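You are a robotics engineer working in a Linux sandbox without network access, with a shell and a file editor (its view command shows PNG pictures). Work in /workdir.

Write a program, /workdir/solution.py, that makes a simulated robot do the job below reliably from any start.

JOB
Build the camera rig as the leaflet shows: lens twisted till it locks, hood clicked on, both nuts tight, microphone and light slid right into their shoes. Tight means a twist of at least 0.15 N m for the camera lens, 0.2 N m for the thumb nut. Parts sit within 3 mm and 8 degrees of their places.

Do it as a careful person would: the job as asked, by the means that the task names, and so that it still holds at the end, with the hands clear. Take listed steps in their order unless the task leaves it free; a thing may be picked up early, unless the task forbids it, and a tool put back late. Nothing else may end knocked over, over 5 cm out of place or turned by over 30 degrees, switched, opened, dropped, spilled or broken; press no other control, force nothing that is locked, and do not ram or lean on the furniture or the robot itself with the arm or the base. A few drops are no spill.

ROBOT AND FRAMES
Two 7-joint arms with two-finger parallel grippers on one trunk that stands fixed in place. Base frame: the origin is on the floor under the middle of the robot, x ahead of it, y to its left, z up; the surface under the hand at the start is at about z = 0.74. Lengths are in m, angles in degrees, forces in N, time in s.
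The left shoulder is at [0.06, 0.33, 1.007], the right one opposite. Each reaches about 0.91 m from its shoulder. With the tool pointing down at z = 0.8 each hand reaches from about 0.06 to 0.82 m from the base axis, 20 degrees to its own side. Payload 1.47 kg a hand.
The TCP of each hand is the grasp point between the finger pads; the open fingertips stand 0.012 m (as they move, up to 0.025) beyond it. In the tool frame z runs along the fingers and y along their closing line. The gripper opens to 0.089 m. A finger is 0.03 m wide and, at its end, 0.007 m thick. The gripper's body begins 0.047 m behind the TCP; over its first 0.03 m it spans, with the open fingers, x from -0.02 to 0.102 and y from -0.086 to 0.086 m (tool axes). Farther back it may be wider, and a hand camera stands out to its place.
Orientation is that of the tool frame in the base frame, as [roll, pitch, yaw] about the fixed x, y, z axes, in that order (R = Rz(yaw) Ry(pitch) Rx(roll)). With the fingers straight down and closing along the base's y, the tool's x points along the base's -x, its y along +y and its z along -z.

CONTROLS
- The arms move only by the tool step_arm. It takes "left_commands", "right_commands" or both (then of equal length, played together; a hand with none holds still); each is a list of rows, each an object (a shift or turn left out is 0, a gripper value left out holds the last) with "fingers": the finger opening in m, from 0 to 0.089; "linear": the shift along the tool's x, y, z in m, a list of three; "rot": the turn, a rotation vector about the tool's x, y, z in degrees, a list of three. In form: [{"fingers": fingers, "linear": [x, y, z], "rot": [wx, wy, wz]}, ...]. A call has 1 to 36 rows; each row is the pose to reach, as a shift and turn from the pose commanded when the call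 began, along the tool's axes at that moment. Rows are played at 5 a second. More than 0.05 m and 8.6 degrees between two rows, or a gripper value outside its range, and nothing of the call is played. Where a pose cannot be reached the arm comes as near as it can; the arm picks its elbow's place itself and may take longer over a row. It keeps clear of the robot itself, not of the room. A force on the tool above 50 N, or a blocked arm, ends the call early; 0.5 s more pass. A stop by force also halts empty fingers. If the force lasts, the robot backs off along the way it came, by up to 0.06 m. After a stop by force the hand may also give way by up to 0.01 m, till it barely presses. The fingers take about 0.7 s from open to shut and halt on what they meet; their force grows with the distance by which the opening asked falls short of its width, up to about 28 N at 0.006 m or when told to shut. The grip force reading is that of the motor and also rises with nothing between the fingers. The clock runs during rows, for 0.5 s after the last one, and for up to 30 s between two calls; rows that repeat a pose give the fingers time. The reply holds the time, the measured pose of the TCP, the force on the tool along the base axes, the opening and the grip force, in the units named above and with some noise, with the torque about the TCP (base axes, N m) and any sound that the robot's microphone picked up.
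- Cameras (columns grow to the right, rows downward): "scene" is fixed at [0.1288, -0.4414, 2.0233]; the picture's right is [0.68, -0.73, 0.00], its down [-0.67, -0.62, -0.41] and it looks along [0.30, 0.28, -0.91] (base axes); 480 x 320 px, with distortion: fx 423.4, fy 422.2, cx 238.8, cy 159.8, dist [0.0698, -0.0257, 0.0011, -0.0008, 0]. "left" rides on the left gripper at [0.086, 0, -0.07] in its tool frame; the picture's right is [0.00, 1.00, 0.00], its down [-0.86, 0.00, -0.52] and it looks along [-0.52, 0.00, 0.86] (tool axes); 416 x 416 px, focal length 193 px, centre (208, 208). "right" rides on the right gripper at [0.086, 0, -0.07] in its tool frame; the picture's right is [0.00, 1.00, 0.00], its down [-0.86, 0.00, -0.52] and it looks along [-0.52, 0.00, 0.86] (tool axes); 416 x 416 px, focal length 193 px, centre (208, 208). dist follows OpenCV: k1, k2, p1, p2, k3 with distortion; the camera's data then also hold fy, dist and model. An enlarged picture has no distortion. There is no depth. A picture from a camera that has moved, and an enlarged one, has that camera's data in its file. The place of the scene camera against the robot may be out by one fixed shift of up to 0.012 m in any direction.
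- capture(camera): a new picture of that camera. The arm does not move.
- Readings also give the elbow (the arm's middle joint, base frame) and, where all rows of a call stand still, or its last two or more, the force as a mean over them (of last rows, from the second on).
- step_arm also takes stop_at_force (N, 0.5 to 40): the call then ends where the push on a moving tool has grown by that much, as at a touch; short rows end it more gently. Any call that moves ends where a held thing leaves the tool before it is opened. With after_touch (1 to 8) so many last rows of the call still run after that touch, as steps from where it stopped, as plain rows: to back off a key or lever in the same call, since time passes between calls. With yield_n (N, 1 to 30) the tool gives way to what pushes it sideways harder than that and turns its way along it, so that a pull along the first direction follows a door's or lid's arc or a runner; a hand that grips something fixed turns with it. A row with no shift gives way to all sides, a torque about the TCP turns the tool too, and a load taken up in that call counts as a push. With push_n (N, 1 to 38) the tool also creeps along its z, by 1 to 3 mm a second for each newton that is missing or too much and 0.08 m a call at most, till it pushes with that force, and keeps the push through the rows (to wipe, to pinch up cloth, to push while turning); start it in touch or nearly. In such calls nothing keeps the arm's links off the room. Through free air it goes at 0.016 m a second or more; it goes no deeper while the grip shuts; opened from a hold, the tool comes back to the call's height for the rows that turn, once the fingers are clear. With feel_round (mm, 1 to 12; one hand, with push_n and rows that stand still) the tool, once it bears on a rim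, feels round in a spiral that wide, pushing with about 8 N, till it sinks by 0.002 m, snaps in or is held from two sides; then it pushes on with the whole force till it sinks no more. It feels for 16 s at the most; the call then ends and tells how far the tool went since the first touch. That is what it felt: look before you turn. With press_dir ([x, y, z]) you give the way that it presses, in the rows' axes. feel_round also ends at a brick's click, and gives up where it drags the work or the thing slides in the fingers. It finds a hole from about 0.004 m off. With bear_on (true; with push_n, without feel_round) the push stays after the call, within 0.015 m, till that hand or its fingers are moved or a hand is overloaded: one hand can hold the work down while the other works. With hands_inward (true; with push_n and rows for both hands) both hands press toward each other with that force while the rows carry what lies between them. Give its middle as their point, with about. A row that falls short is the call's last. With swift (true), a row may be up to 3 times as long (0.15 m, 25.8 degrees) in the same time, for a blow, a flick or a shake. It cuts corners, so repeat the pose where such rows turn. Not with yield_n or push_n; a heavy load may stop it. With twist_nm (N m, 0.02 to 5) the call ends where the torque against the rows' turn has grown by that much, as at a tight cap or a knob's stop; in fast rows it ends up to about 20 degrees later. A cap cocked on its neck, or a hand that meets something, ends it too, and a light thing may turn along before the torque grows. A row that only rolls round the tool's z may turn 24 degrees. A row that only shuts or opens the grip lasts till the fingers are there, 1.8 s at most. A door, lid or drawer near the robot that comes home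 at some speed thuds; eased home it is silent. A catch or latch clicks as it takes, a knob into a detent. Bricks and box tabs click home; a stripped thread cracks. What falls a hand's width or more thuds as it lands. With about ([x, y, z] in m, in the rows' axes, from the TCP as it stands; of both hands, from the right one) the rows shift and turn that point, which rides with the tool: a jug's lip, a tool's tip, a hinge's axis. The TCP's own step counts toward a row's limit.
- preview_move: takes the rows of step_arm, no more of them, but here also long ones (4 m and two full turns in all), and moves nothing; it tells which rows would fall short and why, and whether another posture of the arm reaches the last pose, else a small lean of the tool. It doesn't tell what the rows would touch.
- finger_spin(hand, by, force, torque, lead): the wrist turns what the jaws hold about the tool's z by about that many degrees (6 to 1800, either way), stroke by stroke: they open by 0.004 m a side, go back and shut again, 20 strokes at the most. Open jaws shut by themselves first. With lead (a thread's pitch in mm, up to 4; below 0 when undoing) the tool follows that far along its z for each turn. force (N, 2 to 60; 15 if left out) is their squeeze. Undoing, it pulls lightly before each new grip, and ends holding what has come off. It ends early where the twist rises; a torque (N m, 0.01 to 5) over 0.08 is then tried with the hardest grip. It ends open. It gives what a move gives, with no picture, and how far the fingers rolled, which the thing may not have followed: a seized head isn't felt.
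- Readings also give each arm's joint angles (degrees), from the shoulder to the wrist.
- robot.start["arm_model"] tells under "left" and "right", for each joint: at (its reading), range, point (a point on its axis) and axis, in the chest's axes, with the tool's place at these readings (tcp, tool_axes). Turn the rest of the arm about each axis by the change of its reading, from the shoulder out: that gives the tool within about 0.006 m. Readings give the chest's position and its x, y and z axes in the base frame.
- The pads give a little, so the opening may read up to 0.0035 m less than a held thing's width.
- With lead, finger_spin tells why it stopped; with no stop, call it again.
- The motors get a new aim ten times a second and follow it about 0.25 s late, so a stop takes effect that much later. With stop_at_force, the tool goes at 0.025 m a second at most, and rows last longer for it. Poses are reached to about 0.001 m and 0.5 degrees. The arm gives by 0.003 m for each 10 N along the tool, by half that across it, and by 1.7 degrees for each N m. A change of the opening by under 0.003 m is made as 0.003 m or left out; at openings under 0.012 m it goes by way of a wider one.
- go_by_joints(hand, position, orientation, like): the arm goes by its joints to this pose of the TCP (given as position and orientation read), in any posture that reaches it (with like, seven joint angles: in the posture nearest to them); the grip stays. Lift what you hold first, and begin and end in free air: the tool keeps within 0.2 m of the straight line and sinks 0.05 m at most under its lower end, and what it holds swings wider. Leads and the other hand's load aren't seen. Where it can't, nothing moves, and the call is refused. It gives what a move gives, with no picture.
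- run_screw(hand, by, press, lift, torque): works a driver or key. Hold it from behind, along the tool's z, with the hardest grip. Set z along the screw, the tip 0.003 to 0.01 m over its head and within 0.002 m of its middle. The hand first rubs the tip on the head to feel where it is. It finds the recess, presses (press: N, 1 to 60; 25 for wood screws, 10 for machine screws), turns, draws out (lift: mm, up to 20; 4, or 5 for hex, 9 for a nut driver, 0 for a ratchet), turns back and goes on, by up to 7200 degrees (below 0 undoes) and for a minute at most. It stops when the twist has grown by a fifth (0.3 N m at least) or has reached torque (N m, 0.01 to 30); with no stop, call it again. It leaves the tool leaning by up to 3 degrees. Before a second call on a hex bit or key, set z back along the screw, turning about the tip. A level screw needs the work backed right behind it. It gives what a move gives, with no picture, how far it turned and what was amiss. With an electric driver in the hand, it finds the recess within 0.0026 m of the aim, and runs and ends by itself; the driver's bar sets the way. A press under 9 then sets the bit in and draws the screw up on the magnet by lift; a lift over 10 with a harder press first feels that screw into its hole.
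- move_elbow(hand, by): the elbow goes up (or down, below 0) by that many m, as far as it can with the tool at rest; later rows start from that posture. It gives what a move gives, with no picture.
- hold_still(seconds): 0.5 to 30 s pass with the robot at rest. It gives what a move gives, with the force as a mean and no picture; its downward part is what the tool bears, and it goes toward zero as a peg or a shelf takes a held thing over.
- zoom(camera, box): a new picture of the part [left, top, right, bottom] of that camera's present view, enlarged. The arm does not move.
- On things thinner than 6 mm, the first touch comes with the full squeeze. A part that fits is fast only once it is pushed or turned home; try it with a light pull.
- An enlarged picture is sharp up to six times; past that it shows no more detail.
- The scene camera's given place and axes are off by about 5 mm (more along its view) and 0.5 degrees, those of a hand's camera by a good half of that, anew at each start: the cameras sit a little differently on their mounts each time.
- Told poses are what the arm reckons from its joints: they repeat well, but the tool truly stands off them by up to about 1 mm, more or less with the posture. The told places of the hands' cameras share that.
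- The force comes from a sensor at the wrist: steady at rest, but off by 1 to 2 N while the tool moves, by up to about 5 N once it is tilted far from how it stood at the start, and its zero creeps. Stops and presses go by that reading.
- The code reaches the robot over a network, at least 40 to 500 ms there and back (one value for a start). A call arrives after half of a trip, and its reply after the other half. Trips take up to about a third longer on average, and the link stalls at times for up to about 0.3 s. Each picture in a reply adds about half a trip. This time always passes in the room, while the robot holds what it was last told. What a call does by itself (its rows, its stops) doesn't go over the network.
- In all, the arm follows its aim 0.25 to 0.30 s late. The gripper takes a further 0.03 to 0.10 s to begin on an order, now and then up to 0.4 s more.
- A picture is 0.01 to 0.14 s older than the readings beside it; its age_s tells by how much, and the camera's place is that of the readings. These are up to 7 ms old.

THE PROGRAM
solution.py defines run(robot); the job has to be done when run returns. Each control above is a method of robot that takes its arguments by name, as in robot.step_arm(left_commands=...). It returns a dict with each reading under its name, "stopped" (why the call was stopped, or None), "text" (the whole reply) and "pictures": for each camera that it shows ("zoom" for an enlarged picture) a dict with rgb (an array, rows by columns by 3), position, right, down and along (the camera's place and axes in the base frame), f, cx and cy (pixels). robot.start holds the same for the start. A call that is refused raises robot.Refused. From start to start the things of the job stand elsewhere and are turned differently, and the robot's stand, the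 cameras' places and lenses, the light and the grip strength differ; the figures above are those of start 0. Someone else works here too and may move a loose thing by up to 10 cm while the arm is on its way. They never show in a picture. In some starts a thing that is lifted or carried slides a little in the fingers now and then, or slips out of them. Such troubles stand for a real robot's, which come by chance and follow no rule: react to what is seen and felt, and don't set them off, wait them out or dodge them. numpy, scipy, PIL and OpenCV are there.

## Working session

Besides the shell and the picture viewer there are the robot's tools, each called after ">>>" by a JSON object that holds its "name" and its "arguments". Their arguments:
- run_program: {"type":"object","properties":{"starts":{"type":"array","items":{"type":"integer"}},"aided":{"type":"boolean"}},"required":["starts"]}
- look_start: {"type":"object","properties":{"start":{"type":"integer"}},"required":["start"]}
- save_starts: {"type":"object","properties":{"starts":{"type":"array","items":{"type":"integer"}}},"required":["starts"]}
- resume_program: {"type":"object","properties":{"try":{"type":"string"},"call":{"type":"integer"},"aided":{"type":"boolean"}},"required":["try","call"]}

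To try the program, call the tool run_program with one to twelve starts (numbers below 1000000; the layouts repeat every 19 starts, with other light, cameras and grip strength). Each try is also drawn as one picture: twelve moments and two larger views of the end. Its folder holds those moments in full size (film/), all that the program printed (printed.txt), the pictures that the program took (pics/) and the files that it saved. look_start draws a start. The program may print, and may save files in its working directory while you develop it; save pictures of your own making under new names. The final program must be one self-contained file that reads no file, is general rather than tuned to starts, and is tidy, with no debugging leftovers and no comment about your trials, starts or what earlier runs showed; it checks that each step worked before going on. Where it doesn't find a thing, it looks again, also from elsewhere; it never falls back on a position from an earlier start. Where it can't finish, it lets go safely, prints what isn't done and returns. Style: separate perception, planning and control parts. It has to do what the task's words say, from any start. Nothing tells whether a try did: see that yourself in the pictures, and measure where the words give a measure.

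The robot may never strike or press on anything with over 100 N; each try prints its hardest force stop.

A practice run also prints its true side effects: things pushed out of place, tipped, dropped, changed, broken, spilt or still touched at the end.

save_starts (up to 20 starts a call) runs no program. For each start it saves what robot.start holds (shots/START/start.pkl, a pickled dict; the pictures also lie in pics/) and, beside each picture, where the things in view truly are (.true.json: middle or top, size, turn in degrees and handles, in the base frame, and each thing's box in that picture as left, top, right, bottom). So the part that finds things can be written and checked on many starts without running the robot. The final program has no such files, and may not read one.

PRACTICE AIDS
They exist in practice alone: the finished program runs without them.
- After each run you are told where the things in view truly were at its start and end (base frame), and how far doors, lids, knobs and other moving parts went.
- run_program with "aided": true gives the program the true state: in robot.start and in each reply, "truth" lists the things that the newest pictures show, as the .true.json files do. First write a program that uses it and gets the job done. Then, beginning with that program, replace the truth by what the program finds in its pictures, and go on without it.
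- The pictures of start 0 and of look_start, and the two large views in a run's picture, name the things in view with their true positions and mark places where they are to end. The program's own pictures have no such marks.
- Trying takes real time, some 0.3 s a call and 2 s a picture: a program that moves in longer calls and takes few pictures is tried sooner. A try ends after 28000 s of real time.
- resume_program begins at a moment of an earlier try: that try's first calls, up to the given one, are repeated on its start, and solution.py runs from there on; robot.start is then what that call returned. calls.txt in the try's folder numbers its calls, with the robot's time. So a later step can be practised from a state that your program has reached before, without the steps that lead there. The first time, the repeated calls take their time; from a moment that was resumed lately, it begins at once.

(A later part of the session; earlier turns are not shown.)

```bash
cd /workdir && cat src/45_plan.py
```

```text
# ======================================================================================
# Planning: clearances, grasps and ways
# ======================================================================================

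GATE_Z = 1.0
WIDEST = 0.088
DOWN = pose(np.diag([-1.0, 1.0, -1.0]))


@functools.cache
def gripper_arrays(gap):
    spans = np.array([box[:3] for box in gripper_boxes(gap)]) * MM
    return spans.mean(2), np.ptp(spans, axis=2) / 2, np.array([box[3] for box in gripper_boxes(gap)]) * MM


def clearance(tool, gap, points, table=True):
    """How far the gripper keeps from the points and the table beyond its margins, up to 0.02."""
    middle, half, margin = gripper_arrays(round(gap, 3))
    p = (points - tool[:3, 3]) @ tool[:3, :3]
    p[:, 1] = np.abs(p[:, 1])
    p = p[(np.abs(p[:, 0] - 0.025) < 0.11) & (p[:, 1] < 0.12) & (np.abs(p[:, 2] + 0.135) < 0.185)]
    least = 0.02
    if len(p):
        least = (np.linalg.norm(np.maximum(np.abs(p[:, None] - middle) - half, 0), axis=2) - margin).min()
    if table:
        up = tool[2, :3] * (1, -np.sign(tool[2, 1]), 1)
        least = min(least, (tool[2, 3] + middle @ up - half @ np.abs(up) - 1.5 * margin - TABLE_Z).min())
    return min(least, 0.02)


def gripper_cloud(tool, gap):
    """Points along the edges and over the faces of a gripper, with its margins."""
    middle, half, margin = gripper_arrays(round(gap, 3))
    points = []
    for m, h in zip(middle, half + margin[:, None]):
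        grid = np.stack(np.meshgrid(*[np.linspace(-1, 1, int(a / 0.007) + 2) for a in h]), -1).reshape(-1, 3)
        points.append(m + h * grid[np.abs(grid).max(1) == 1])
    points = np.vstack(points)
    return apply(tool, np.vstack([points, points * (1, -1, 1)]))


def in_between(poses, stride=0.02, sweep=20):
    """The poses with more between them."""
    result = [poses[0]]
    for a, b in zip(poses, poses[1:]):
        n = int(max(np.array(difference(a, b)) / (stride, sweep))) + 1
        result += [blend(a, b, (k + 1) / n) for k in range(n)]
    return result


class Grasp:
    """A way to hold a thing: the tool's pose in the thing's frame, the width between the pads, a cost."""

    def __init__(self, tool, width, cost=0.0):
        self.tool, self.width, self.cost = tool, width, cost

    def opening(self, room):
        return min(self.width + room, WIDEST)


@functools.cache
def grasps_of(kind, pinches=None):
    """The grasps that the pinches allow without the gripper touching the thing elsewhere."""
    found = []
    for pinch in pinches or kind.pinches:
        first = -EY if pinch.axis[2] else -EZ
        for angle, flip, lean, (rank, depth) in itertools.product(
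                [a for a in pinch.angles if a >= 0 or not kind.round], SIDES, pinch.leans, enumerate(pinch.depths)):
            tool = (frame(flip * pinch.axis, turn(pinch.axis, angle)[:3, :3] @ first, pinch.middle)
                    @ turn(EX, lean) @ shift(z=depth - finger_tip(pinch.width)))
            if clearance(tool, min(pinch.width + 0.008, WIDEST), kind.cloud, False) > 0:
                found.append(Grasp(tool, pinch.width, pinch.cost + 0.5 * rank + abs(lean) / 8))
    return found


class Reach:
    """A checked way for a hand: poses from a gate in free air inward, and the posture at the gate."""

    def __init__(self, hand, poses, joints, gap):
        self.hand, self.poses, self.joints, self.gap = hand, poses, joints, gap
        self.grasp, self.twin = None, np.eye(4)


class Site:
    """Where a thing is to go. way lists its poses there, from outside in, as moves in its seat's frame."""

    def __init__(self, seat, way, upright=False):
        self.seat, self.way, self.upright = seat, way, upright

    def tools(self, grasp, twin):
        return [self.seat @ move @ twin @ grasp.tool for move in self.way]


def table_site(where):
    up = inverse(where)[:3, 2]
    return Site(where, [shift(*up * height) for height in (0.04, 0.015, 0)])


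def rig_site(thing):
    """A part's place on the rig, with the way in."""
    def along(axis, *distances):
        return [shift(*axis * d * MM) for d in distances]

    shoe = [shift(0, -0.0235, 0.03), shift(0, -0.0235, 0.005), shift(0, -0.0235, 0), np.eye(4)]
    ways = {"battery": along(EZ, 45, 13, 0), "camera": along(EY, 45, 13, 0),
            "lens": along(EZ, 28, 9, 0) + [turn(EZ, -40)], "hood": along(EZ, 28, 10, 0),
            "grip": along(EZ, 125, 99, 0), "bar": along(EZ, 50, 25, 0), "nut": along(EZ, 40, 15, 0),
            "microphone": shoe, "light": shoe, "filter": [shift(0, -0.003, 0.07), shift(0, -0.003, 0.047), np.eye(4)]}
    return Site(thing.goal(), ways[thing.name.split()[-1]], upright=thing.name.endswith("nut"))


class Planner:
    """Finds grasps, ways and viewpoints that the arms can reach and that keep clear of all that is known."""

    PICK_ROOMS, RELEASE_ROOM = (0.018, 0.01), 0.009

    def __init__(self, world, start):
        self.world = world
        self.kin = {hand: Kinematics(start, hand.name) for hand in world.hands}
        self.homes, self.shunned = {}, []
        for hand in world.hands:
            home = shift(0.33, 0.42 * hand.side, 1.1) @ turn(EZ, 180) @ DOWN
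            self.homes[hand] = Reach(hand, [home], self.kin[hand].best(home)[0], WIDEST)

    def obstacles(self, without=None):
        standing = [t for t in self.world.known() if t is not without and not isinstance(t.carrier, Hand)]
        return np.vstack([self.world.clutter] + [t.cloud() for t in standing])

    def links(self, hand, joints):
        """Points along the middle of an arm, from the shoulder to the wrist."""
        tool, places = self.kin[hand].forward(joints)
        places = np.vstack([places, apply(tool, (0, 0, -0.22))])
        return np.vstack([np.linspace(a, b, 6) for a, b in zip(places, places[1:])])

    def apart(self, hand, joints, gap, other_joints, other_gap):
        """Whether the two arms keep clear of each other in these postures."""
        tools = self.kin[hand].forward(joints)[0], self.kin[hand.other].forward(other_joints)[0]
        links = self.links(hand, joints), self.links(hand.other, other_joints)
        if cKDTree(links[0]).query(links[1])[0].min() < 0.15:
            return False
        if np.linalg.norm(tools[0][:3, 3] - tools[1][:3, 3]) > 0.5:
            return True
        clouds = gripper_cloud(tools[0], gap), gripper_cloud(tools[1], other_gap)
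        return (clearance(tools[0], gap, clouds[1], False) > 0
                and min(cKDTree(links[k]).query(clouds[1 - k][::4])[0].min() for k in (0, 1)) > 0.075)

    def ease(self, hand, tool):
        return self.kin[hand].best(tool)[1]

    def postures(self, hand, poses, last=None):
        """Postures along poses that end in the easiest one; None where the arm can't follow."""
        chain = [self.kin[hand].best(poses[-1], last, 3)[0]]
        for tool in in_between(poses, 0.05)[-2::-1]:
            if chain[0] is None:
                break
            joints = self.kin[hand].best(tool, chain[0], 40)[0]
            chain.insert(0, joints if joints is not None and np.abs(joints - chain[0]).max() < 45 else None)
        return None if chain[0] is None else chain

    def gate(self, hand, tool):
        """A pose in free air over a pose, drawn toward the shoulder where that is far."""
        inward = unit((self.kin[hand].shoulder - tool[:3, 3]) * (1, 1, 0))
        gates = [moved(tool, pull * inward + max(GATE_Z - tool[2, 3], 0) * EZ) for pull in np.arange(0, 0.2, 0.04)]
        return min(enumerate(gates), key=lambda g: self.ease(hand, g[1]) + 0.7 * g[0])[1]

    def reach(self, hand, poses, gap, points):
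        """Checks a way inward from the gate over its first pose."""
        poses = [self.gate(hand, poses[0])] + list(poses)
        if any(clearance(tool, gap, points) < 0 for tool in in_between(poses)):
            return None
        chain = self.postures(hand, poses)
        return chain and Reach(hand, poses, chain[0], gap)

    def swing_is_free(self, hand, start, end):
        """Whether an arm, with its load, can go between two postures by its joints."""
        points, load = self.obstacles(), self.world.load(hand)
        tree = cKDTree(points)
        for joints in np.linspace(start, end, int(np.abs(end - start).max() / 10) + 3)[1:-1]:
            tool = self.kin[hand].forward(joints)[0]
            if (clearance(tool, hand.gap, points) < 0.012 or tree.query(self.links(hand, joints))[0].min() < 0.09
                    or not self.apart(hand, joints, hand.gap, hand.other.joints, hand.other.gap)
                    or load and tree.query(apply(tool @ load.local, load.kind.cloud[::7]))[0].min() < 0.025):
                return False
        return True

    def routes(self, reach):
        """Free ways by the joints to a reach's gate, the shortest first, each as a list of (pose, posture)."""
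        hand, kin = reach.hand, self.kin[reach.hand]
        home, middle = self.homes[hand], (hand.joints + reach.joints) / 2
        halfway = kin.forward(middle)[0]
        stops = [(moved(halfway, (0.45 - halfway[0, 3], 0, 1.1 - halfway[2, 3])), middle), (home.poses[0], middle),
                 (moved(home.poses[0], (0.1, -0.2 * hand.side, 0.05)), middle)]
        escapes = [(moved(hand.pose, (dx, dy * hand.side, dz)), hand.joints)
                   for dy, dz, dx in itertools.product((0.15, 0), (0, 0.14), (0, -0.08, 0.1))]
        for stages in [[]] + [[stop] for stop in stops + escapes] + [[e, (home.poses[0], home.joints)] for e in escapes]:
            route = [(tool, kin.best(tool, near, 3)[0]) for tool, near in stages] + [(reach.poses[0], reach.joints)]
            postures = [hand.joints] + [joints for _, joints in route]
            if all(b is not None and self.swing_is_free(hand, a, b) for a, b in zip(postures, postures[1:])):
                yield route

    def load_room(self, thing, where, tree):
        """How far a thing at a pose keeps from the table and from the points of a tree."""
        cloud = apply(where, thing.kind.cloud[::4])
        return min(tree.query(cloud, distance_upper_bound=0.05)[0].min(), cloud[:, 2].min() - TABLE_Z + 0.005)

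    def low_ways(self, hand, target):
        """Straight ways that take a laden hand to a pose just over the things, turning it one way or the other."""
        load, points, start = self.world.load(hand), self.obstacles(), hand.aim
        tree = cKDTree(points)

        def is_free(tool):
            from_ends = min(np.linalg.norm((tool - end)[:2, 3]) for end in (start, target))
            return (self.load_room(load, tool @ load.local, tree) > min(0.006 + 0.6 * from_ends, 0.025)
                    and clearance(tool, hand.gap, points) > min(0.4 * from_ends - 0.001, 0.012))

        for detour in (0, 180) if difference(start, target)[1] > 100 else (0,):
            for lifts in sorted(itertools.product(np.arange(0, 0.15, 0.02), repeat=2), key=sum):
                a, b = raised(start, lifts[0]), raised(target, lifts[1])
                middle = blend(a, b, 0.5)
                way = [a, turn_about(middle[:3, 3], EZ, detour) @ middle, b, target]
                if all(map(is_free, in_between(way, 0.012, 6)[1:])):
                    yield way
                    break

    # ---- taking and placing

    def rate(self, hand, tools, gap, points):
        """The cost of standing at some poses: awkward postures, little room, a tilted tool, failures there."""
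        if max(tool[2, 2] for tool in tools) > -0.05:
            return np.inf
        room = 0.02
        for tool in tools:
            room = min(room, clearance(tool, gap, points))
            if room < 0:
                return np.inf
        failures = sum(h is hand and np.all(np.less(difference(bad, tool), (0.02, 20)))
                       for h, bad in self.shunned for tool in (tools[0], tools[-1]))
        return (max(self.ease(hand, tool) for tool in tools) + max(1 - room / 0.006, 0)
                + 1.5 * (1 + tools[-1][2, 2]) + failures)

    def pick_costs(self, thing, where, hand, grasp, points):
        """The ways to take a thing with a grasp, as (cost, tool pose, opening), the best first."""
        options = []
        for twin in thing.kind.twins:
            tool = where @ twin @ grasp.tool
            for rank, room in enumerate(self.PICK_ROOMS):
                cost = self.rate(hand, [tool], grasp.opening(room), points) + rank
                if cost < np.inf:
                    options.append((cost + grasp.cost, tool, grasp.opening(room)))
                    break
        return sorted(options, key=lambda o: o[0])

    def pick_reach(self, hand, grasp, options, points, onward):
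        """A way to one of the picks; those are liked from which the hand turns little to its onward pose."""
        for _, tool, gap in sorted(options, key=lambda o: o[0] + difference(o[1], onward)[1] / 90)[:4]:
            reach = self.reach(hand, [tool @ shift(z=-0.085), tool], gap, points)
            if reach and self.reach(hand, [raised(tool, 0.09), tool], grasp.opening(0.003), points):
                reach.grasp = grasp
                return reach
        return None

    def still_fits(self, reach, tool):
        """Whether a planned pick can be shifted to the pose that a closer look calls for."""
        distance, angle = difference(reach.poses[-1], tool)
        return (distance < 0.02 and angle < 20 and self.ease(reach.hand, tool) < np.inf
                and min(clearance(tool @ shift(z=-back), reach.gap, self.obstacles()) for back in (0, 0.02)) > -0.002)

    def place_costs(self, thing, site, hand, grasp, points):
        """The ways to bring a thing to a site with a grasp, as (cost, twin), the best first."""
        options = []
        for twin in thing.kind.twins:
            tools = site.tools(grasp, twin)
            if not site.upright or tools[-1][2, 2] < -0.99:
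                options.append((self.rate(hand, tools[:0:-1], grasp.opening(self.RELEASE_ROOM), points), twin))
        return sorted((o for o in options if o[0] < np.inf), key=lambda o: o[0])

    def place_reach(self, site, hand, grasp, options, points, coming=None):
        """A way to one of the placings; those are liked to which the hand turns little from a pose it comes from."""
        gap = grasp.opening(self.RELEASE_ROOM)
        if coming is not None:
            options = sorted(options, key=lambda o: o[0] + difference(site.tools(grasp, o[1])[0], coming)[1] / 90)
        for _, twin in options[:4]:
            tools = site.tools(grasp, twin)
            reach = self.reach(hand, tools, gap, points)
            if reach and self.reach(hand, [tools[-1] @ shift(z=-0.06), tools[-1]], gap, points):
                reach.grasp, reach.twin = grasp, twin
                return reach
        return None

    def holds(self, thing, where=None):
        """The hands and grasps that a thing is or can be held with, as (cost, hand, grasp, pick options)."""
        if where is None and isinstance(thing.carrier, Hand):
            return [(0.0, thing.carrier, Grasp(inverse(thing.local), thing.carrier.gap), None)]
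        where = thing.pose if where is None else where
        points = np.vstack([self.obstacles(thing), apply(where, thing.kind.shape_at(where).cloud)])
        points = points[np.linalg.norm(points - where[:3, 3], axis=1) < 0.35]
        rated = [(hand, grasp, self.pick_costs(thing, where, hand, grasp, points))
                 for hand in self.world.hands for grasp in grasps_of(thing.kind)]
        return sorted(((o[0][0], hand, grasp, o) for hand, grasp, o in rated if o), key=lambda h: h[0])

    def direct(self, thing, holds, site):
        """A pick (None if it is held) and a placing by one hand."""
        points = self.obstacles(thing)
        near = points[np.linalg.norm(points - site.seat[:3, 3], axis=1) < 0.4]
        rated = [(cost, hand, grasp, picks, self.place_costs(thing, site, hand, grasp, near))
                 for cost, hand, grasp, picks in holds]
        for _, hand, grasp, picks, places in sorted((r for r in rated if r[4]), key=lambda r: r[0] + r[4][0][0])[:25]:
            place = self.place_reach(site, hand, grasp, places, points, None if picks else hand.pose)
            pick = place and picks and self.pick_reach(hand, grasp, picks, points, place.poses[1])
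            if pick or place and not picks:
                return pick, None, place
        return None

    def meeting(self, thing, grasps, points):
        """Reaches for both hands, with their grasps, to a place in the air where one takes a thing from the other."""
        left, right = (grasps[hand].tool for hand in self.world.hands)
        centring = inverse(frame(right[:3, 2] - left[:3, 2], left[:3, 2] + right[:3, 2], (left + right)[:3, 3] / 2))
        tree, options = cKDTree(points), []
        for lean, swing, x, z in itertools.product((0, 25, 50, -25), (0, 25, -25), (0.42, 0.48), (0.84, 0.88, 0.94, 1.03)):
            where = shift(x, 0, z) @ turn(EZ, swing) @ turn(EY, -lean) @ frame(EY, -EZ) @ centring
            if self.load_room(thing, where, tree) > 0.03 and all(
                    clearance(where @ g.tool, g.opening(0.014), points) > 0.015 for g in grasps.values()):
                options.append((sum(self.ease(hand, where @ g.tool) for hand, g in grasps.items()) + 15 * z, where))
        for _, where in sorted(options, key=lambda o: o[0])[:5]:
            reaches = [self.reach(hand, [where @ g.tool @ shift(z=-0.12), where @ g.tool], g.opening(0.014), points)
                       for hand, g in grasps.items()]
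            if all(reaches):
                a, b = reaches
                a.grasp, b.grasp = grasps.values()
                if self.apart(a.hand, self.postures(a.hand, a.poses)[-1], a.gap, self.postures(b.hand, b.poses)[-1], b.gap):
                    return reaches
        return None

    def relayed(self, thing, holds, site):
        """A pick, a meeting of the hands and a placing by the second hand."""
        points = self.obstacles(thing)
        near = points[np.linalg.norm(points - site.seat[:3, 3], axis=1) < 0.4]
        places = [(hand, grasp, self.place_costs(thing, site, hand, grasp, near))
                  for hand in self.world.hands for grasp in grasps_of(thing.kind)]
        pairs = [(first[0] + second[2][0][0] + second[1].cost, first, second) for first in holds[:30] for second in places
                 if second[2] and second[0] is not first[1]
                 and 70 < angle_between(first[2].tool[:3, 2], second[1].tool[:3, 2]) < 150]
        for _, (_, giver, given, picks), (taker, taken, options) in sorted(pairs, key=lambda p: p[0])[:300]:
            clouds = [gripper_cloud(given.tool @ shift(z=-back), given.opening(0.014)) for back in (0, 0.02)]
            if min(clearance(taken.tool @ shift(z=-back), taken.opening(0.014), np.vstack(clouds), False)
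                   for back in (0, 0.02)) < 0.002:
                continue
            place = self.place_reach(site, taker, taken, options, points)
            meeting = place and self.meeting(thing, {giver: given, taker: taken}, points)
            pick = meeting and picks and self.pick_reach(giver, given, picks, points, meeting[0].poses[-1])
            if pick or meeting and not picks:
                return pick, meeting, place
        return None

    def transfer(self, thing, site, where=None):
        """How to bring a thing to a site: a pick, a meeting and a placing; the first two may be None."""
        holds = self.holds(thing, where)
        return self.direct(thing, holds, site) or self.relayed(thing, holds, site)

    def front_zone(self):
        """Points in front of the base where the lens and the hood need room."""
        grid = np.mgrid[-0.045:0.046:0.01, -0.135:-0.05:0.01].reshape(2, -1).T
        return apply(self.world.base.pose, np.column_stack([grid, 0 * grid[:, 0]]))

    def in_the_way(self):
        """The loose parts that stand where the lens and the hood need room."""
        zone = cKDTree(self.front_zone()[:, :2])
        return [thing for thing in self.world.loose()
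                if thing.name not in ("base", "lens") and zone.query(thing.cloud()[:, :2])[0].min() < 0.006]

    def hemmed_in(self):
        """The loose parts that could not be taken to their places once the parts before them are on the rig."""
        parts = {thing: thing.local for thing in self.world.loose() if thing.host}
        hemmed = []
        for thing in parts:
            if not (thing.kind.holder or self.transfer(thing, rig_site(thing)) or self.stopover(thing, rig_site(thing))):
                hemmed.append(thing)
            thing.put(thing.goal(), thing.host)
        for thing, where in parts.items():
            thing.put(where)
        return hemmed

    def spots(self, thing):
        """Free places on the table to stand a thing, the handiest first."""
        base, bare = self.world.base, self.world.bare
        taken = cKDTree(np.vstack([self.obstacles(thing), self.front_zone()])[:, :2])
        radius = np.linalg.norm((thing.kind.cloud - thing.kind.middle)[:, :2], axis=1).max()
        places = bare[::11]
        places = places[places[:, 0] < base.pose[0, 3] + 0.05]
        room = np.minimum(taken.query(places)[0] - radius, 0.05)
        rim = radius * np.array([(np.cos(a), np.sin(a)) for a in np.linspace(0, 2 * np.pi, 8, endpoint=False)])
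        good = (room > 0.012) & (cKDTree(bare).query(places[:, None] + rim)[0].max(1) < 0.003)
        if thing.carrier is None and thing.pose[2, 2] > 0.9:
            good &= np.linalg.norm(places - thing.middle()[:2], axis=1) > 0.04
        costs = np.linalg.norm(places - (0.45, base.pose[1, 3] / 2), axis=1) - 6 * room
        chosen = []
        for place in places[good][np.argsort(costs[good])]:
            if all(np.linalg.norm(place - c) > 0.05 for c in chosen):
                chosen.append(place)
        return chosen[:8]

    def stopover(self, thing, onward=None):
        """A site on the table for a thing and the plan to get it there; from there it can go onward."""
        holds = self.holds(thing)
        rests = [rest for rest in thing.kind.rests if abs(rest[2, 3] - thing.kind.holder) > 1e-6 or not thing.kind.holder]
        yaws = [0] if thing.kind.round else [-90, 90, 0, 180]
        for way, spot in itertools.product((self.direct, self.relayed), self.spots(thing)):
            for rest, yaw in itertools.product(rests[:2], yaws):
                site = table_site(flat_pose(*spot, yaw) @ shift(*-apply(rest, thing.kind.middle)[:2]) @ rest)
                plan = way(thing, holds, site)
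                if plan and (not onward or self.transfer(thing, onward, site.seat)):
                    return site, plan
        return None

    # ---- looking and steadying

    def stations(self, hand, near=None):
        """Viewpoints over a hand's half of the table, or round a point."""
        if near is None:
            rows = ((0.42, 22), (0.57, 22), (0.72, 26))
            places = [(x, y, tilt) for k, y in enumerate((0.17, -0.02) if hand.side > 0 else (-0.40, -0.21))
                      for x, tilt in rows[::1 - 2 * k]]
        else:
            places = [(min(near[0] + dx, 0.74), near[1] + dy, 26) for dx, dy in
                      ((-0.13, 0.11), (0.05, 0.11), (-0.04, 0), (0.05, -0.11), (-0.13, -0.11))
                      if self.world.load(hand.other) or (near[1] + dy > -0.05) == (hand.side > 0)]
        for x, y, tilt in places:
            tool = turn(EY, -tilt) @ turn(EZ, 180) @ DOWN
            tool = moved(tool, (max(x, 0.36), y, 1.1) - apply(tool, hand.mount[:3, 3]))
            joints = self.kin[hand].best(tool, hand.joints, 0.3)[0]
            if joints is not None:
                yield Reach(hand, [tool], joints, WIDEST)

    def calibration_tour(self, hand):
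        """Viewpoints over the base with the hand turned and tilted in different ways."""
        point = apply(self.world.base.pose, (0, 0, 0.02))
        outward = unit((point - self.kin[hand].shoulder) * (1, 1, 0))
        heading = np.degrees(np.arctan2(outward[1], outward[0]))
        for yaw, tilt in ((180, 42), (100, 25), (20, 15), (-20, 0), (-100, 25)):
            for more in (0, 10, 20):
                tool = turn(np.cross(outward, EZ), tilt + more) @ turn(EZ, heading + yaw * hand.side) @ DOWN
                camera = tool @ hand.mount
                distance = (GATE_Z - 0.005 + camera[2, 3] - point[2]) / -camera[2, 2]
                tool = moved(tool, point - apply(camera @ turn(EX, 10), (0, 0, distance)))
                tool = raised(tool, GATE_Z - tool[2, 3])
                joints = self.kin[hand].best(tool, hand.joints, 0.3)[0]
                if joints is not None and tool[0, 3] < point[0] + 0.1:
                    yield Reach(hand, [tool], joints, WIDEST)
                    break

    def insight(self, thing, tool, eye):
        """How much a view from an eye tells of a held thing's sliding and swinging, as a matrix."""
        at = tool @ thing.local
        points, across = thing.shape.outline(apply(inverse(at), eye))
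        points, across = apply(thing.local, points), across @ thing.local[:3, :3].T
        covers = [(t.shape, t.pose) for t in self.world.known() if t.fitted]
        for shape, where in covers + [(gripper_shape(round(thing.carrier.gap, 3)), tool)]:
            shown = ~shape.hides(apply(inverse(where) @ tool, points), apply(inverse(where), eye), MM)
            points, across = points[shown], across[shown]
        slopes = np.column_stack([across[:, ::2], np.cross(points, across)[:, 1] / 0.03])
        return slopes.T @ slopes

    def keeps_apart(self, reach, busy):
        """Whether a reach keeps clear of the other arm, where that is and at its busy poses."""
        hand, other = reach.hand, reach.hand.other
        working = [self.kin[other].best(tool, other.joints, 40)[0] for tool in busy]
        return all(self.apart(hand, joints, reach.gap, others, other.gap) for joints in self.postures(hand, reach.poses)[::-2]
                   for others in [other.joints] + working if others is not None)

    def lookout(self, hand, thing, busy):
        """A viewpoint that adds most to what the other hand's camera sees of its load, at its first busy pose."""
        target, points, options = apply(busy[0] @ thing.local, thing.kind.middle), self.obstacles(), []
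        own = self.insight(thing, busy[0], (busy[0] @ hand.other.mount)[:3, 3]) + np.eye(3)
        for heading, dip in itertools.product(range(0, 360, 30), (25, 45)):
            way = (turn(EZ, heading) @ turn(EY, dip))[:3, 0]
            if way[0] > -0.5 and way[1] * hand.side < 0.5:
                gain = np.log(np.linalg.det(own + self.insight(thing, busy[0], target - 0.3 * way)))
                for roll, distance in itertools.product(range(0, 360, 45), (0.27, 0.35)):
                    camera = frame(-EZ, way, target - distance * way) @ turn(EZ, roll) @ turn(EX, -20)
                    tool = camera @ inverse(hand.mount)
                    if tool[2, 2] < -0.2:
                        options.append((0.6 * self.ease(hand, tool) - gain + 5 * distance, tool))
        for cost, tool in sorted(options, key=lambda o: o[0])[:40]:
            reach = cost < np.inf and clearance(tool, WIDEST, points) > 0.019 and self.reach(hand, [tool], WIDEST, points)
            if reach and self.keeps_apart(reach, busy) and next(self.routes(reach), None):
                return reach
        return None

    def steadying(self, hand, thing, pinches, busy):
        """A grasp that holds a fitted thing still and keeps clear of the other hand at its busy poses."""
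        points, other = self.obstacles(), hand.other
        points = np.vstack([points] + [gripper_cloud(tool, other.gap + self.RELEASE_ROOM) for tool in busy])
        options = [(self.rate(hand, [thing.pose @ g.tool], g.opening(0.012), points) + g.cost, g)
                   for g in grasps_of(thing.kind, pinches)]
        for cost, grasp in sorted(options, key=lambda o: o[0])[:20]:
            tool, gap = thing.pose @ grasp.tool, grasp.opening(0.012)
            reach = cost < np.inf and self.reach(hand, [tool @ shift(z=-0.085), tool], gap, points)
            if reach and self.keeps_apart(reach, busy):
                reach.grasp = grasp
                return reach
        return None
```

```bash
cd /workdir && cat src/32_fit.py src/34_find.py src/36_eyes.py
```

```text
class Freedom:
    """How a thing may lie off its known pose: shifts in mm and turns in degrees, along and about some axes.

    plane names the two shifts and the turn in which it may also have gone far.
    """

    def __init__(self, thing, axes, shifts, turns, plane=None):
        self.thing, self.axes, self.plane = thing, axes, plane
        self.spread = np.concatenate([np.multiply(shifts, MM), np.radians(turns)])

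    @classmethod
    def resting(cls, thing, play=3.0):
        axes = pose(position=thing.middle() * (1, 1, 0) + TABLE_Z * EZ)
        spin = 0 if thing.kind.round and abs(thing.pose[2, 2]) > 0.9 else np.degrees(play * MM / thing.kind.radius)
        lean = 2.0 if thing.name == "filter" or thing.pose[2, 2] < 0.9 else 0.15
        return cls(thing, axes, (play, play, 0.5), (lean, lean, spin), [0, 1, 5])

    @classmethod
    def seated(cls, thing, play=0.0, lean=0.0):
        return cls(thing, thing.pose, [play] * 3, (lean, lean, 0 if thing.kind.round else lean))

    @classmethod
    def held(cls, thing, play=1.5):
        axes = thing.carrier.pose @ shift(z=0.01)
        return cls(thing, axes, (play, 0.5, play), (0.4 * play, 1.6 * play, 0.4 * play), [0, 2, 4])

    def moves(self, span, degrees):
        """A grid of moves in the plane, up to a span in mm and an angle; also each one's grid indices."""
        count = int(min(np.radians(degrees) * self.thing.kind.radius / (2 * MM), 10)) if self.spread[self.plane[2]] else 0
        grid = np.mgrid[-(span // 2):span // 2 + 1, -(span // 2):span // 2 + 1, -count:count + 1].reshape(3, -1).T
        vectors = np.zeros((len(grid), 6))
        vectors[:, self.plane] = grid * (2 * MM, 2 * MM, np.radians(degrees) / max(count, 1))
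        moves = np.tile(np.eye(4), (len(grid), 1, 1))
        moves[:, :3, :3], moves[:, :3, 3] = Rotation.from_rotvec(vectors[:, 3:]).as_matrix(), vectors[:, :3]
        return self.axes @ moves @ inverse(self.axes), grid


def outline_of(view, thing, covers, placing, unknowns=None):
    others = view.grippers + [(t.shape, t.pose) for t in covers if t is not thing]
    return Outline(view, thing.shape, placing, unknowns, [(shape, inverse(view.camera) @ at) for shape, at in others])


def likely_moves(views, things, covers, moves, grid, count):
    """Of a grid of moves, the few that lay the things' outlines best on the views' edges."""
    scores = np.zeros(len(moves))
    for view, thing in itertools.product(views, things):
        outline = outline_of(view, thing, covers, lambda _: inverse(view.camera) @ thing.pose)
        outline.trace(None)
        if len(outline.points):
            stride = len(outline.points) // 150 + 1
            seen = inverse(view.camera) @ moves @ thing.pose
            pixels = view.project(outline.points[::stride] @ seen[:, :3, :3].transpose(0, 2, 1) + seen[:, None, :3, 3])
            scores += stride * view.edge_strength(pixels, outline.normals[::stride], np.median(outline.scale) * MM).sum(1)
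    chosen = []
    for _ in range(count):
        chosen.append(moves[scores.argmax()])
        scores[np.abs(grid - grid[scores.argmax()]).max(1) < 2] = -np.inf
    return np.array(chosen)


def support(hits, expected=0):
    """The share of an outline's points that lie on edges."""
    return hits.sum() / max(len(hits), expected, 25)


def fit_things(views, freedoms, reaches, covers=(), calibrate=(), align=False):
    """Moves the things till their edges lie on those of the views; a thing takes along what is fitted to it.

    Each view but the first may be off by its arm's own error, which align corrects for good. The cameras
    of the hands named under calibrate are fitted, too. Gives how well each point of an outline lies on an
    edge, for each thing and (under None) for all of them.
    """
    spreads = {f.thing: f.spread for f in freedoms}
    spreads.update({view: view.doubt * np.repeat((MM, 0.002), 3) for view in views[1:]})
    spreads.update({hand: [2.5 * MM] * 3 + [0.006] * 3 for hand in calibrate})
    spreads = {key: spread for key, spread in spreads.items() if np.any(spread)}
    slots = {key: slice(6 * k, 6 * k + 6) for k, key in enumerate(spreads)}
    axes = {f.thing: (f.axes, inverse(f.axes)) for f in freedoms if f.thing in slots}

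    def wobble(key, x):
        return small_motion(x[slots[key]]) if key in slots else np.eye(4)

    def motion(thing, x):
        own = axes[thing][0] @ wobble(thing, x) @ axes[thing][1] if thing in axes else np.eye(4)
        return motion(thing.carrier, x) @ own if thing.fitted else own

    def outline(view, thing):
        camera, at, keys = view.camera, thing.pose, [view, view.hand, thing]
        while keys[-1].fitted:
            keys.append(keys[-1].carrier)
        return outline_of(view, thing, covers,
                          lambda x: inverse(camera @ wobble(view.hand, x) @ wobble(view, x)) @ motion(thing, x) @ at,
                          np.concatenate([np.r_[slots[key]] for key in keys if key in slots]))

    outlines = {f.thing: [outline(view, f.thing) for view in views] for f in freedoms}
    outlines[None] = sum(outlines.values(), [])
    x = fit_edges(outlines[None], np.concatenate(list(spreads.values())), reaches)
    poses = {thing: motion(thing, x) @ thing.pose for thing in axes}
    for thing in sorted(poses, key=Thing.depth):
        thing.put(poses[thing], thing.carrier)
    for hand in calibrate:
        hand.flaw = hand.flaw @ wobble(hand, x)
    for view in views[1:] if align else ():
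        view.error, view.doubt = view.error @ wobble(view, x), 0.05
    return {thing: np.concatenate([o.hits for o in group]) for thing, group in outlines.items()}


# ======================================================================================
# Perception: finding things on the table
# ======================================================================================

# Spans of brightness, redness and blueness of each paint, as logarithms against the table's colour.
PAINTS = {
    "table": ((-0.3, 0.25), (-0.03, 0.04), (-0.05, 0.025)),
    "dark": ((-4, -0.75), (-0.06, 0.08), (-0.06, 0.07)),
    "slate": ((-0.85, -0.28), (-0.08, 0.0), (0.055, 0.15)),
    "foam": ((-1.2, -0.55), (-0.06, 0.02), (0.0, 0.09)),
    "metal": ((-0.8, 0.8), (-0.06, 0.01), (0.02, 0.1)),
    "panel": ((-1.2, -0.4), (-0.02, 0.1), (-0.2, 0.0)),
    "glass": ((-1.5, -0.6), (-0.8, -0.15), (0.12, 0.34)),
    "blue": ((-1.2, 0.0), (-0.6, -0.08), (0.2, 0.8)),
    "red": ((-1.6, 0.1), (0.25, 1.6), (-0.1, 0.1)),
    "wood": ((-1.3, -0.1), (0.18, 0.35), (-0.45, -0.15)),
    "amber": ((-1.1, 0.0), (0.34, 0.65), (-1.4, -0.4)),
}


def paint_maps(view):
    """For each paint, how well each pixel matches it, from 0 to 1."""
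    rgb = cv2.GaussianBlur(view.rgb.astype(np.float32), (0, 0), 0.8) + 8
    pixels = rgb[view.open_pixels() > 0]
    grey = pixels[np.ptp(pixels, axis=1) < 0.2 * pixels.mean(1)]
    table = np.median(grey[grey.mean(1) > 0.7 * np.percentile(grey.mean(1), 97)], 0) if len(grey) else 170
    rgb = rgb / np.float32(table)
    features = np.log(np.dstack([rgb.mean(2), rgb[..., 0] / rgb[..., 1], rgb[..., 2] / rgb[..., 1]]))
    maps = []
    for spans in np.float32(list(PAINTS.values())):
        excess = (features - np.clip(features, spans[:, 0], spans[:, 1])) / np.float32((0.12, 0.04, 0.022))
        maps.append(np.exp(-0.5 * np.sum(excess ** 2, 2)))
    return maps


def nearest_views(views, point, count):
    """The views that show a point largest."""
    seeing = []
    for view in views:
        seen = apply(inverse(view.camera), point)
        if view.holds(view.project(seen), 12) and view.open_pixels()[tuple(view.project(seen)[::-1].astype(int))]:
            seeing.append((np.linalg.norm(seen) / view.f, view))
    return [view for _, view in sorted(seeing, key=lambda s: s[0])[:count]]


class Chart:
    """The space over the table in cells, coloured from several views.

    Layer 0 tells whether some view sees bare table through the cell, the others how many see each paint.
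    """

    CELL, STOREY, STOREYS = 2.5 * MM, 5 * MM, 30
    CORNER, SIZE = np.array([0.12, -0.76]), (400, 520)

    def __init__(self, views):
        self.views = views
        pictures = []
        for view in views:
            seen = view.open_pixels().astype(np.float32)
            layers = [m * seen for m in paint_maps(view)] + [seen]
            pictures.append([np.uint8(255 * np.dstack(layers[k:k + 4])) for k in range(0, 12, 4)])
        self.cells = np.zeros((len(PAINTS), self.STOREYS, *self.SIZE), np.uint8)
        for k in range(self.STOREYS):
            plane = self.CELL * EY, self.CELL * EX, np.array([*self.CORNER, TABLE_Z + k * self.STOREY])
            total = np.zeros((3, *self.SIZE, 4), np.uint16)
            for view, picture in zip(views, pictures):
                warped = [cv2.warpPerspective(p, view.homography(plane), self.SIZE[::-1],
                                              flags=cv2.INTER_LINEAR | cv2.WARP_INVERSE_MAP) for p in picture]
                total += warped
                np.maximum(self.cells[0, k], warped[0][..., 0], out=self.cells[0, k])
            total = np.moveaxis(total, 3, 1).reshape(12, *self.SIZE).astype(np.float32)
            self.cells[1:, k] = 255 * total[1:-1] / np.maximum(total[-1], 300)

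    def cells_of(self, points):
        return tuple(np.clip(np.round((points[:, :2] - self.CORNER) / self.CELL), 0, np.array(self.SIZE) - 1).astype(int).T)

    def room(self, parts):
        """Points on everything but the parts, and points of the table's top that nothing else takes up.

        What lies beyond the farthest part counts as a bank that rises from there.
        """
        clouds = np.vstack([part.cloud() for part in parts])
        own = np.zeros(self.SIZE, bool)
        own[self.cells_of(clouds)] = True
        own = ndimage.distance_transform_edt(~own) * self.CELL
        foot = clouds[:, 0].max() + 0.02
        bare = ndimage.binary_opening(self.cells[0, 0] > 128, iterations=3)
        bare[int((foot - self.CORNER[0]) / self.CELL):] = False
        patches = ndimage.label(bare)[0]
        outline = cv2.convexHull(np.argwhere(patches == np.bincount(patches[bare]).argmax())[:, ::-1].astype(np.int32))
        top = ndimage.binary_erosion(cv2.fillConvexPoly(np.zeros(self.SIZE, np.uint8), outline, 1), iterations=3)
        foreign = ndimage.binary_opening(top & (self.cells[0, 0] < 128) & (own > 0.012), iterations=3)
        solid = (self.cells[0] < 128) & ndimage.binary_dilation(foreign, iterations=6) & (own > 0.008)
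        solid = np.logical_and.accumulate(solid | (np.arange(self.STOREYS) < 6)[:, None, None]) & solid
        k, i, j = np.nonzero((solid & ~ndimage.binary_erosion(solid))[:, ::2, ::2])
        clutter = np.column_stack([self.CORNER + 2 * self.CELL * np.column_stack([i, j]), TABLE_Z + k * self.STOREY])
        y, height = np.meshgrid(np.arange(-0.8, 0.5, 0.012), np.arange(0, 0.28, 0.01))
        bank = np.column_stack([foot + 0.7 * height.ravel(), y.ravel(), TABLE_Z + height.ravel()])
        free = top & (bare | (own < 0.012)) & ~ndimage.binary_dilation(foreign, iterations=6)
        return np.vstack([clutter, bank]), self.CORNER + self.CELL * np.argwhere(ndimage.binary_erosion(free, iterations=2))

    @staticmethod
    def stencil(kind, rest):
        """Points in a resting thing that show its paints from above, and points round it (paint 0)."""
        shape, dice = kind.shape_at(rest), np.random.default_rng(0)
        n = int(kind.radius / (2 * MM)) + 6
        xy = np.stack(np.meshgrid(*[np.arange(-n, n + 1) * 2 * MM] * 2, indexing="ij"), -1)
        feet = np.column_stack([xy.reshape(-1, 2) + apply(rest, kind.middle)[:2], np.full(xy.size // 2, -MM)])
        tops = 0.2 * shape.crossings(apply(inverse(rest), feet), apply(inverse(rest), feet + 0.2 * EZ))
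        top = tops.max(1).reshape(xy.shape[:2])
        paint = np.array([list(PAINTS).index(p) for p in shape.paints])[tops.argmax(1)].reshape(top.shape)
        low = 0.9 if len(set(kind.shape.paints)) > 1 else 0.1 if shape is kind.shape else 0.5
        away, nearest = ndimage.distance_transform_edt(top == 0, return_indices=True)
        groups = [(0, (away >= 2.5) & (away <= 4), 0.85 * top[tuple(nearest)])]
        for p in np.unique(paint[top > 0]):
            area = (top > 0) & (paint == p)
            core = ndimage.binary_erosion(area)
            groups.append((p, core if core.sum() > 0.3 * area.sum() else area, dice.uniform(low, 0.95, top.shape) * top))
        rows = []
        for p, area, z in groups:
            count = 40 if p == 0 else int(np.clip(5 * area.sum() ** 0.4, 4, 60))
            rows.append(dice.permutation(np.column_stack([xy[area], z[area], np.full(area.sum(), p)]))[:count])
        return np.vstack(rows)

    def matches(self, kind, rest, count):
        """The places where a thing resting that way fits the colours best, as (score, pose)."""
        stencil, edge = self.stencil(kind, rest), 52
        storeys = np.clip(np.round(stencil[:, 2] / self.STOREY), 0, self.STOREYS - 1).astype(int)
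        paints, (rows, columns) = stencil[:, 3].astype(int), np.array(self.SIZE) - 2 * edge
        upright = abs(rest[2, 2]) > 0.9
        period = 180 if kind.fold == 2 and upright else 360
        turns = 1 if kind.round and upright else int(max(36, kind.radius / (1.6 * MM)) * period / 360)
        found = []
        for yaw in np.arange(turns) * period / turns:
            steps = np.clip(np.round(stencil[:, :2] @ turn(EZ, yaw)[:2, :2].T / self.CELL) + edge, 0, 2 * edge)
            sums = np.zeros((2, rows, columns), np.uint16)
            for paint, storey, (i, j) in zip(paints, storeys, steps.astype(int)):
                sums[min(paint, 1)] += self.cells[paint, storey, i:i + rows, j:j + columns]
            score = sums[0].astype(np.float32) * sums[1] / (255 ** 2 * np.sum(paints == 0) * np.sum(paints > 0))
            for _ in range(count):
                cell = np.array(np.unravel_index(score.argmax(), score.shape))
                found.append((score.max(), self.CORNER + (cell + edge) * self.CELL, yaw))
                score[max(cell[0] - 10, 0):cell[0] + 11, max(cell[1] - 10, 0):cell[1] + 11] = 0
        best = []
        for score, xy, yaw in sorted(found, key=lambda f: -f[0]):
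            if all(np.linalg.norm(xy - b[1]) > 0.02 or abs(wrap(yaw - b[2], period)) > 50 for b in best):
                best.append((score, xy, yaw))
                if len(best) == count:
                    break
        centring = shift(*-apply(rest, kind.middle)[:2]) @ rest
        return [(score, flat_pose(*xy, yaw) @ centring) for score, xy, yaw in best]

    def find(self, thing, others, rests):
        """Looks for a thing apart from the others; gives the best merit and pose."""
        taken = cKDTree(np.vstack([t.cloud() for t in others] + [np.zeros((1, 3))]))
        candidates = [(score * (1 if rest is thing.kind.rests[0] else 0.9), where)
                      for rest in rests for score, where in self.matches(thing.kind, rest, 14)
                      if np.mean(taken.query(apply(where, thing.kind.cloud[::5]))[0] < 4 * MM) < 0.2]
        candidates.sort(key=lambda c: -c[0])
        trial, best = Thing(thing.name, thing.kind), (0.0, None)
        for score, where in candidates[:20]:
            trial.put(where)
            views = nearest_views(self.views, trial.middle(), 4)
            if views and score > max(best[0], 0.25):
                hits = fit_things(views, [Freedom.resting(trial, 5)], (7, 5, 3, 2, 2), others)[trial]
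                best = max(best, (score * support(hits), trial.pose), key=lambda b: b[0])
        return best


class Eyes:
    """Takes pictures with the hands' cameras and keeps the world's poses true to them."""

    SEEN, DOUBT = 0.5, 0.08
    NEAR = (2.5, 1.8, 1.2, 0.8)

    def __init__(self, robot, world):
        self.robot, self.world = robot, world
        for hand in world.hands:
            hand.mount = inverse(hand.pose) @ camera_pose(robot.start["pictures"][hand.name])

    def look(self, hand, points=None):
        """A view from a hand: all of its picture, or an enlarged part that holds the points."""
        if points is None:
            picture = self.robot.capture(camera=hand.name)["pictures"][hand.name]
        else:
            wide = self.robot.start["pictures"][hand.name]
            size = len(wide["rgb"])
            seen = apply(inverse(hand.pose @ hand.mount), points)
            pixels = np.clip(seen[:, :2] / np.maximum(seen[:, 2:], 0.02) * wide["f"] + size / 2, 0, size)
            side = int(np.clip(1.15 * np.ptp(pixels, axis=0).max() + 16, 70, size))
            left, top = (int(v) for v in np.clip((pixels.min(0) + pixels.max(0) - side) / 2, 0, size - side))
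            picture = self.robot.zoom(camera=hand.name, box=[left, top, left + side, top + side])["pictures"]["zoom"]
        hand.pose = camera_pose(picture) @ inverse(hand.mount)
        return View(picture, hand, [(gripper_shape(round(h.gap, 3)), h.pose) for h in self.world.hands])

    def fit(self, views, freedom, reaches=NEAR, more=(), align=False):
        """Fits a thing together with what is fitted to it; more are freedoms of such parts."""
        rigid = [Freedom.seated(t) for t in self.world.riders(freedom.thing) if t not in [f.thing for f in more]]
        return fit_things(views, [freedom, *more, *rigid], reaches, self.world.known(), align=align)

    def track(self, views, thing, freedom, play, span, degrees):
        """Fits a thing where it should be and at the likeliest poses round that; gives the support.

        Another pose has to fit clearly better to be believed.
        """
        here, things = thing.pose, [thing] + self.world.riders(thing)
        hits = self.fit(views, freedom(thing, play))[None]
        best, where = support(hits), thing.pose
        needed = best + self.DOUBT
        for enough in (0.98, 0.9):
            if needed > enough:
                break
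            thing.put(where, thing.carrier)
            moves = likely_moves(views, things, self.world.known(), *freedom(thing).moves(span, degrees), 5)
            for start in moves @ where:
                if np.abs(apply(start, thing.kind.cloud) - apply(where, thing.kind.cloud)).max() > 1.5 * MM:
                    thing.put(start, thing.carrier)
                    self.fit(views, freedom(thing, 2.0))
                    found = support(self.fit(views, freedom(thing, 1.0))[None], len(hits))
                    if found > needed:
                        needed, best, where = found, found, thing.pose
        thing.put(where if best > self.SEEN else here, thing.carrier)
        return best

    def locate(self, views, thing):
        """Measures a thing on the table near its known pose, either way round; tells whether it is there."""
        best = self.track(views, thing, Freedom.resting, 3.0, 14, 12)
        if thing.kind.fold == 1 and thing is not self.world.base:
            here = thing.pose
            thing.put(turn_about(thing.middle(), EZ, 180) @ here)
            turned = self.track(views, thing, Freedom.resting, 3.0, 6, 4)
            if turned <= best:
                thing.put(here)
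            best = max(best, turned)
        return best > self.SEEN

    def locate_held(self, views, thing):
        """Measures how a thing lies in the fingers, where it may have slid or swung; tells whether it shows."""
        return self.track(views, thing, Freedom.held, 0.7, 14, 30) > self.SEEN

    def locate_rig(self, views):
        """Measures the base with all that is fitted to it, and aligns the views on it; tells whether it shows."""
        base = self.world.base
        base.put(flat_pose(*base.pose[:2, 3], yaw_of(base.pose)))
        seen = self.track(views, base, Freedom.resting, 1.5, 12, 5) > self.SEEN
        if seen:
            self.fit(views, Freedom.resting(base, 0.5), align=True)
        return seen

    def misplacement(self, views, part):
        """How far from its seat the views show a fitted part, in metres and degrees; None if they don't show it."""
        hits = self.fit(views, Freedom.resting(self.world.base, 0.3), (3.5,) + self.NEAR, [Freedom.seated(part, 2, 2)])
        middle = shift(*part.kind.middle)
        offset, part.local = difference(part.seat @ middle, part.local @ middle), part.seat
        self.sup = [round(support(hits[part]), 2), round(offset[0] * 1000, 1), round(offset[1], 1)]
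        return offset if support(hits[part]) > self.SEEN else None

    def missed(self, views, thing):
        """Whether wide views that should show a thing on the table don't."""
        near, here = nearest_views(views, thing.middle(), 3), thing.pose
        if len(near) < 2:
            return False
        hits = self.fit(near, Freedom.resting(thing, 1.5), (2.5, 2))[None]
        thing.put(here)
        return support(hits) < 0.4

    def calibrate(self, views):
        """Fits how the cameras truly sit on the hands, from views of the base; tells whether they agree."""
        for reaches in ((13, 10, 7, 4, 3), (4,) + self.NEAR):
            hits = fit_things(views, [Freedom.resting(self.world.base, 5)], reaches, calibrate={v.hand for v in views})
        return support(hits[None]) > 0.68

    def search(self, chart, things, rests=None):
        """Finds lost things in a chart, the large ones first; those that don't show stay lost."""
        for thing in sorted(things, key=lambda t: -t.kind.radius):
            merit, where = chart.find(thing, self.world.known(), thing.kind.rests[:rests])
            if merit > 0.3:
                thing.put(where)
```

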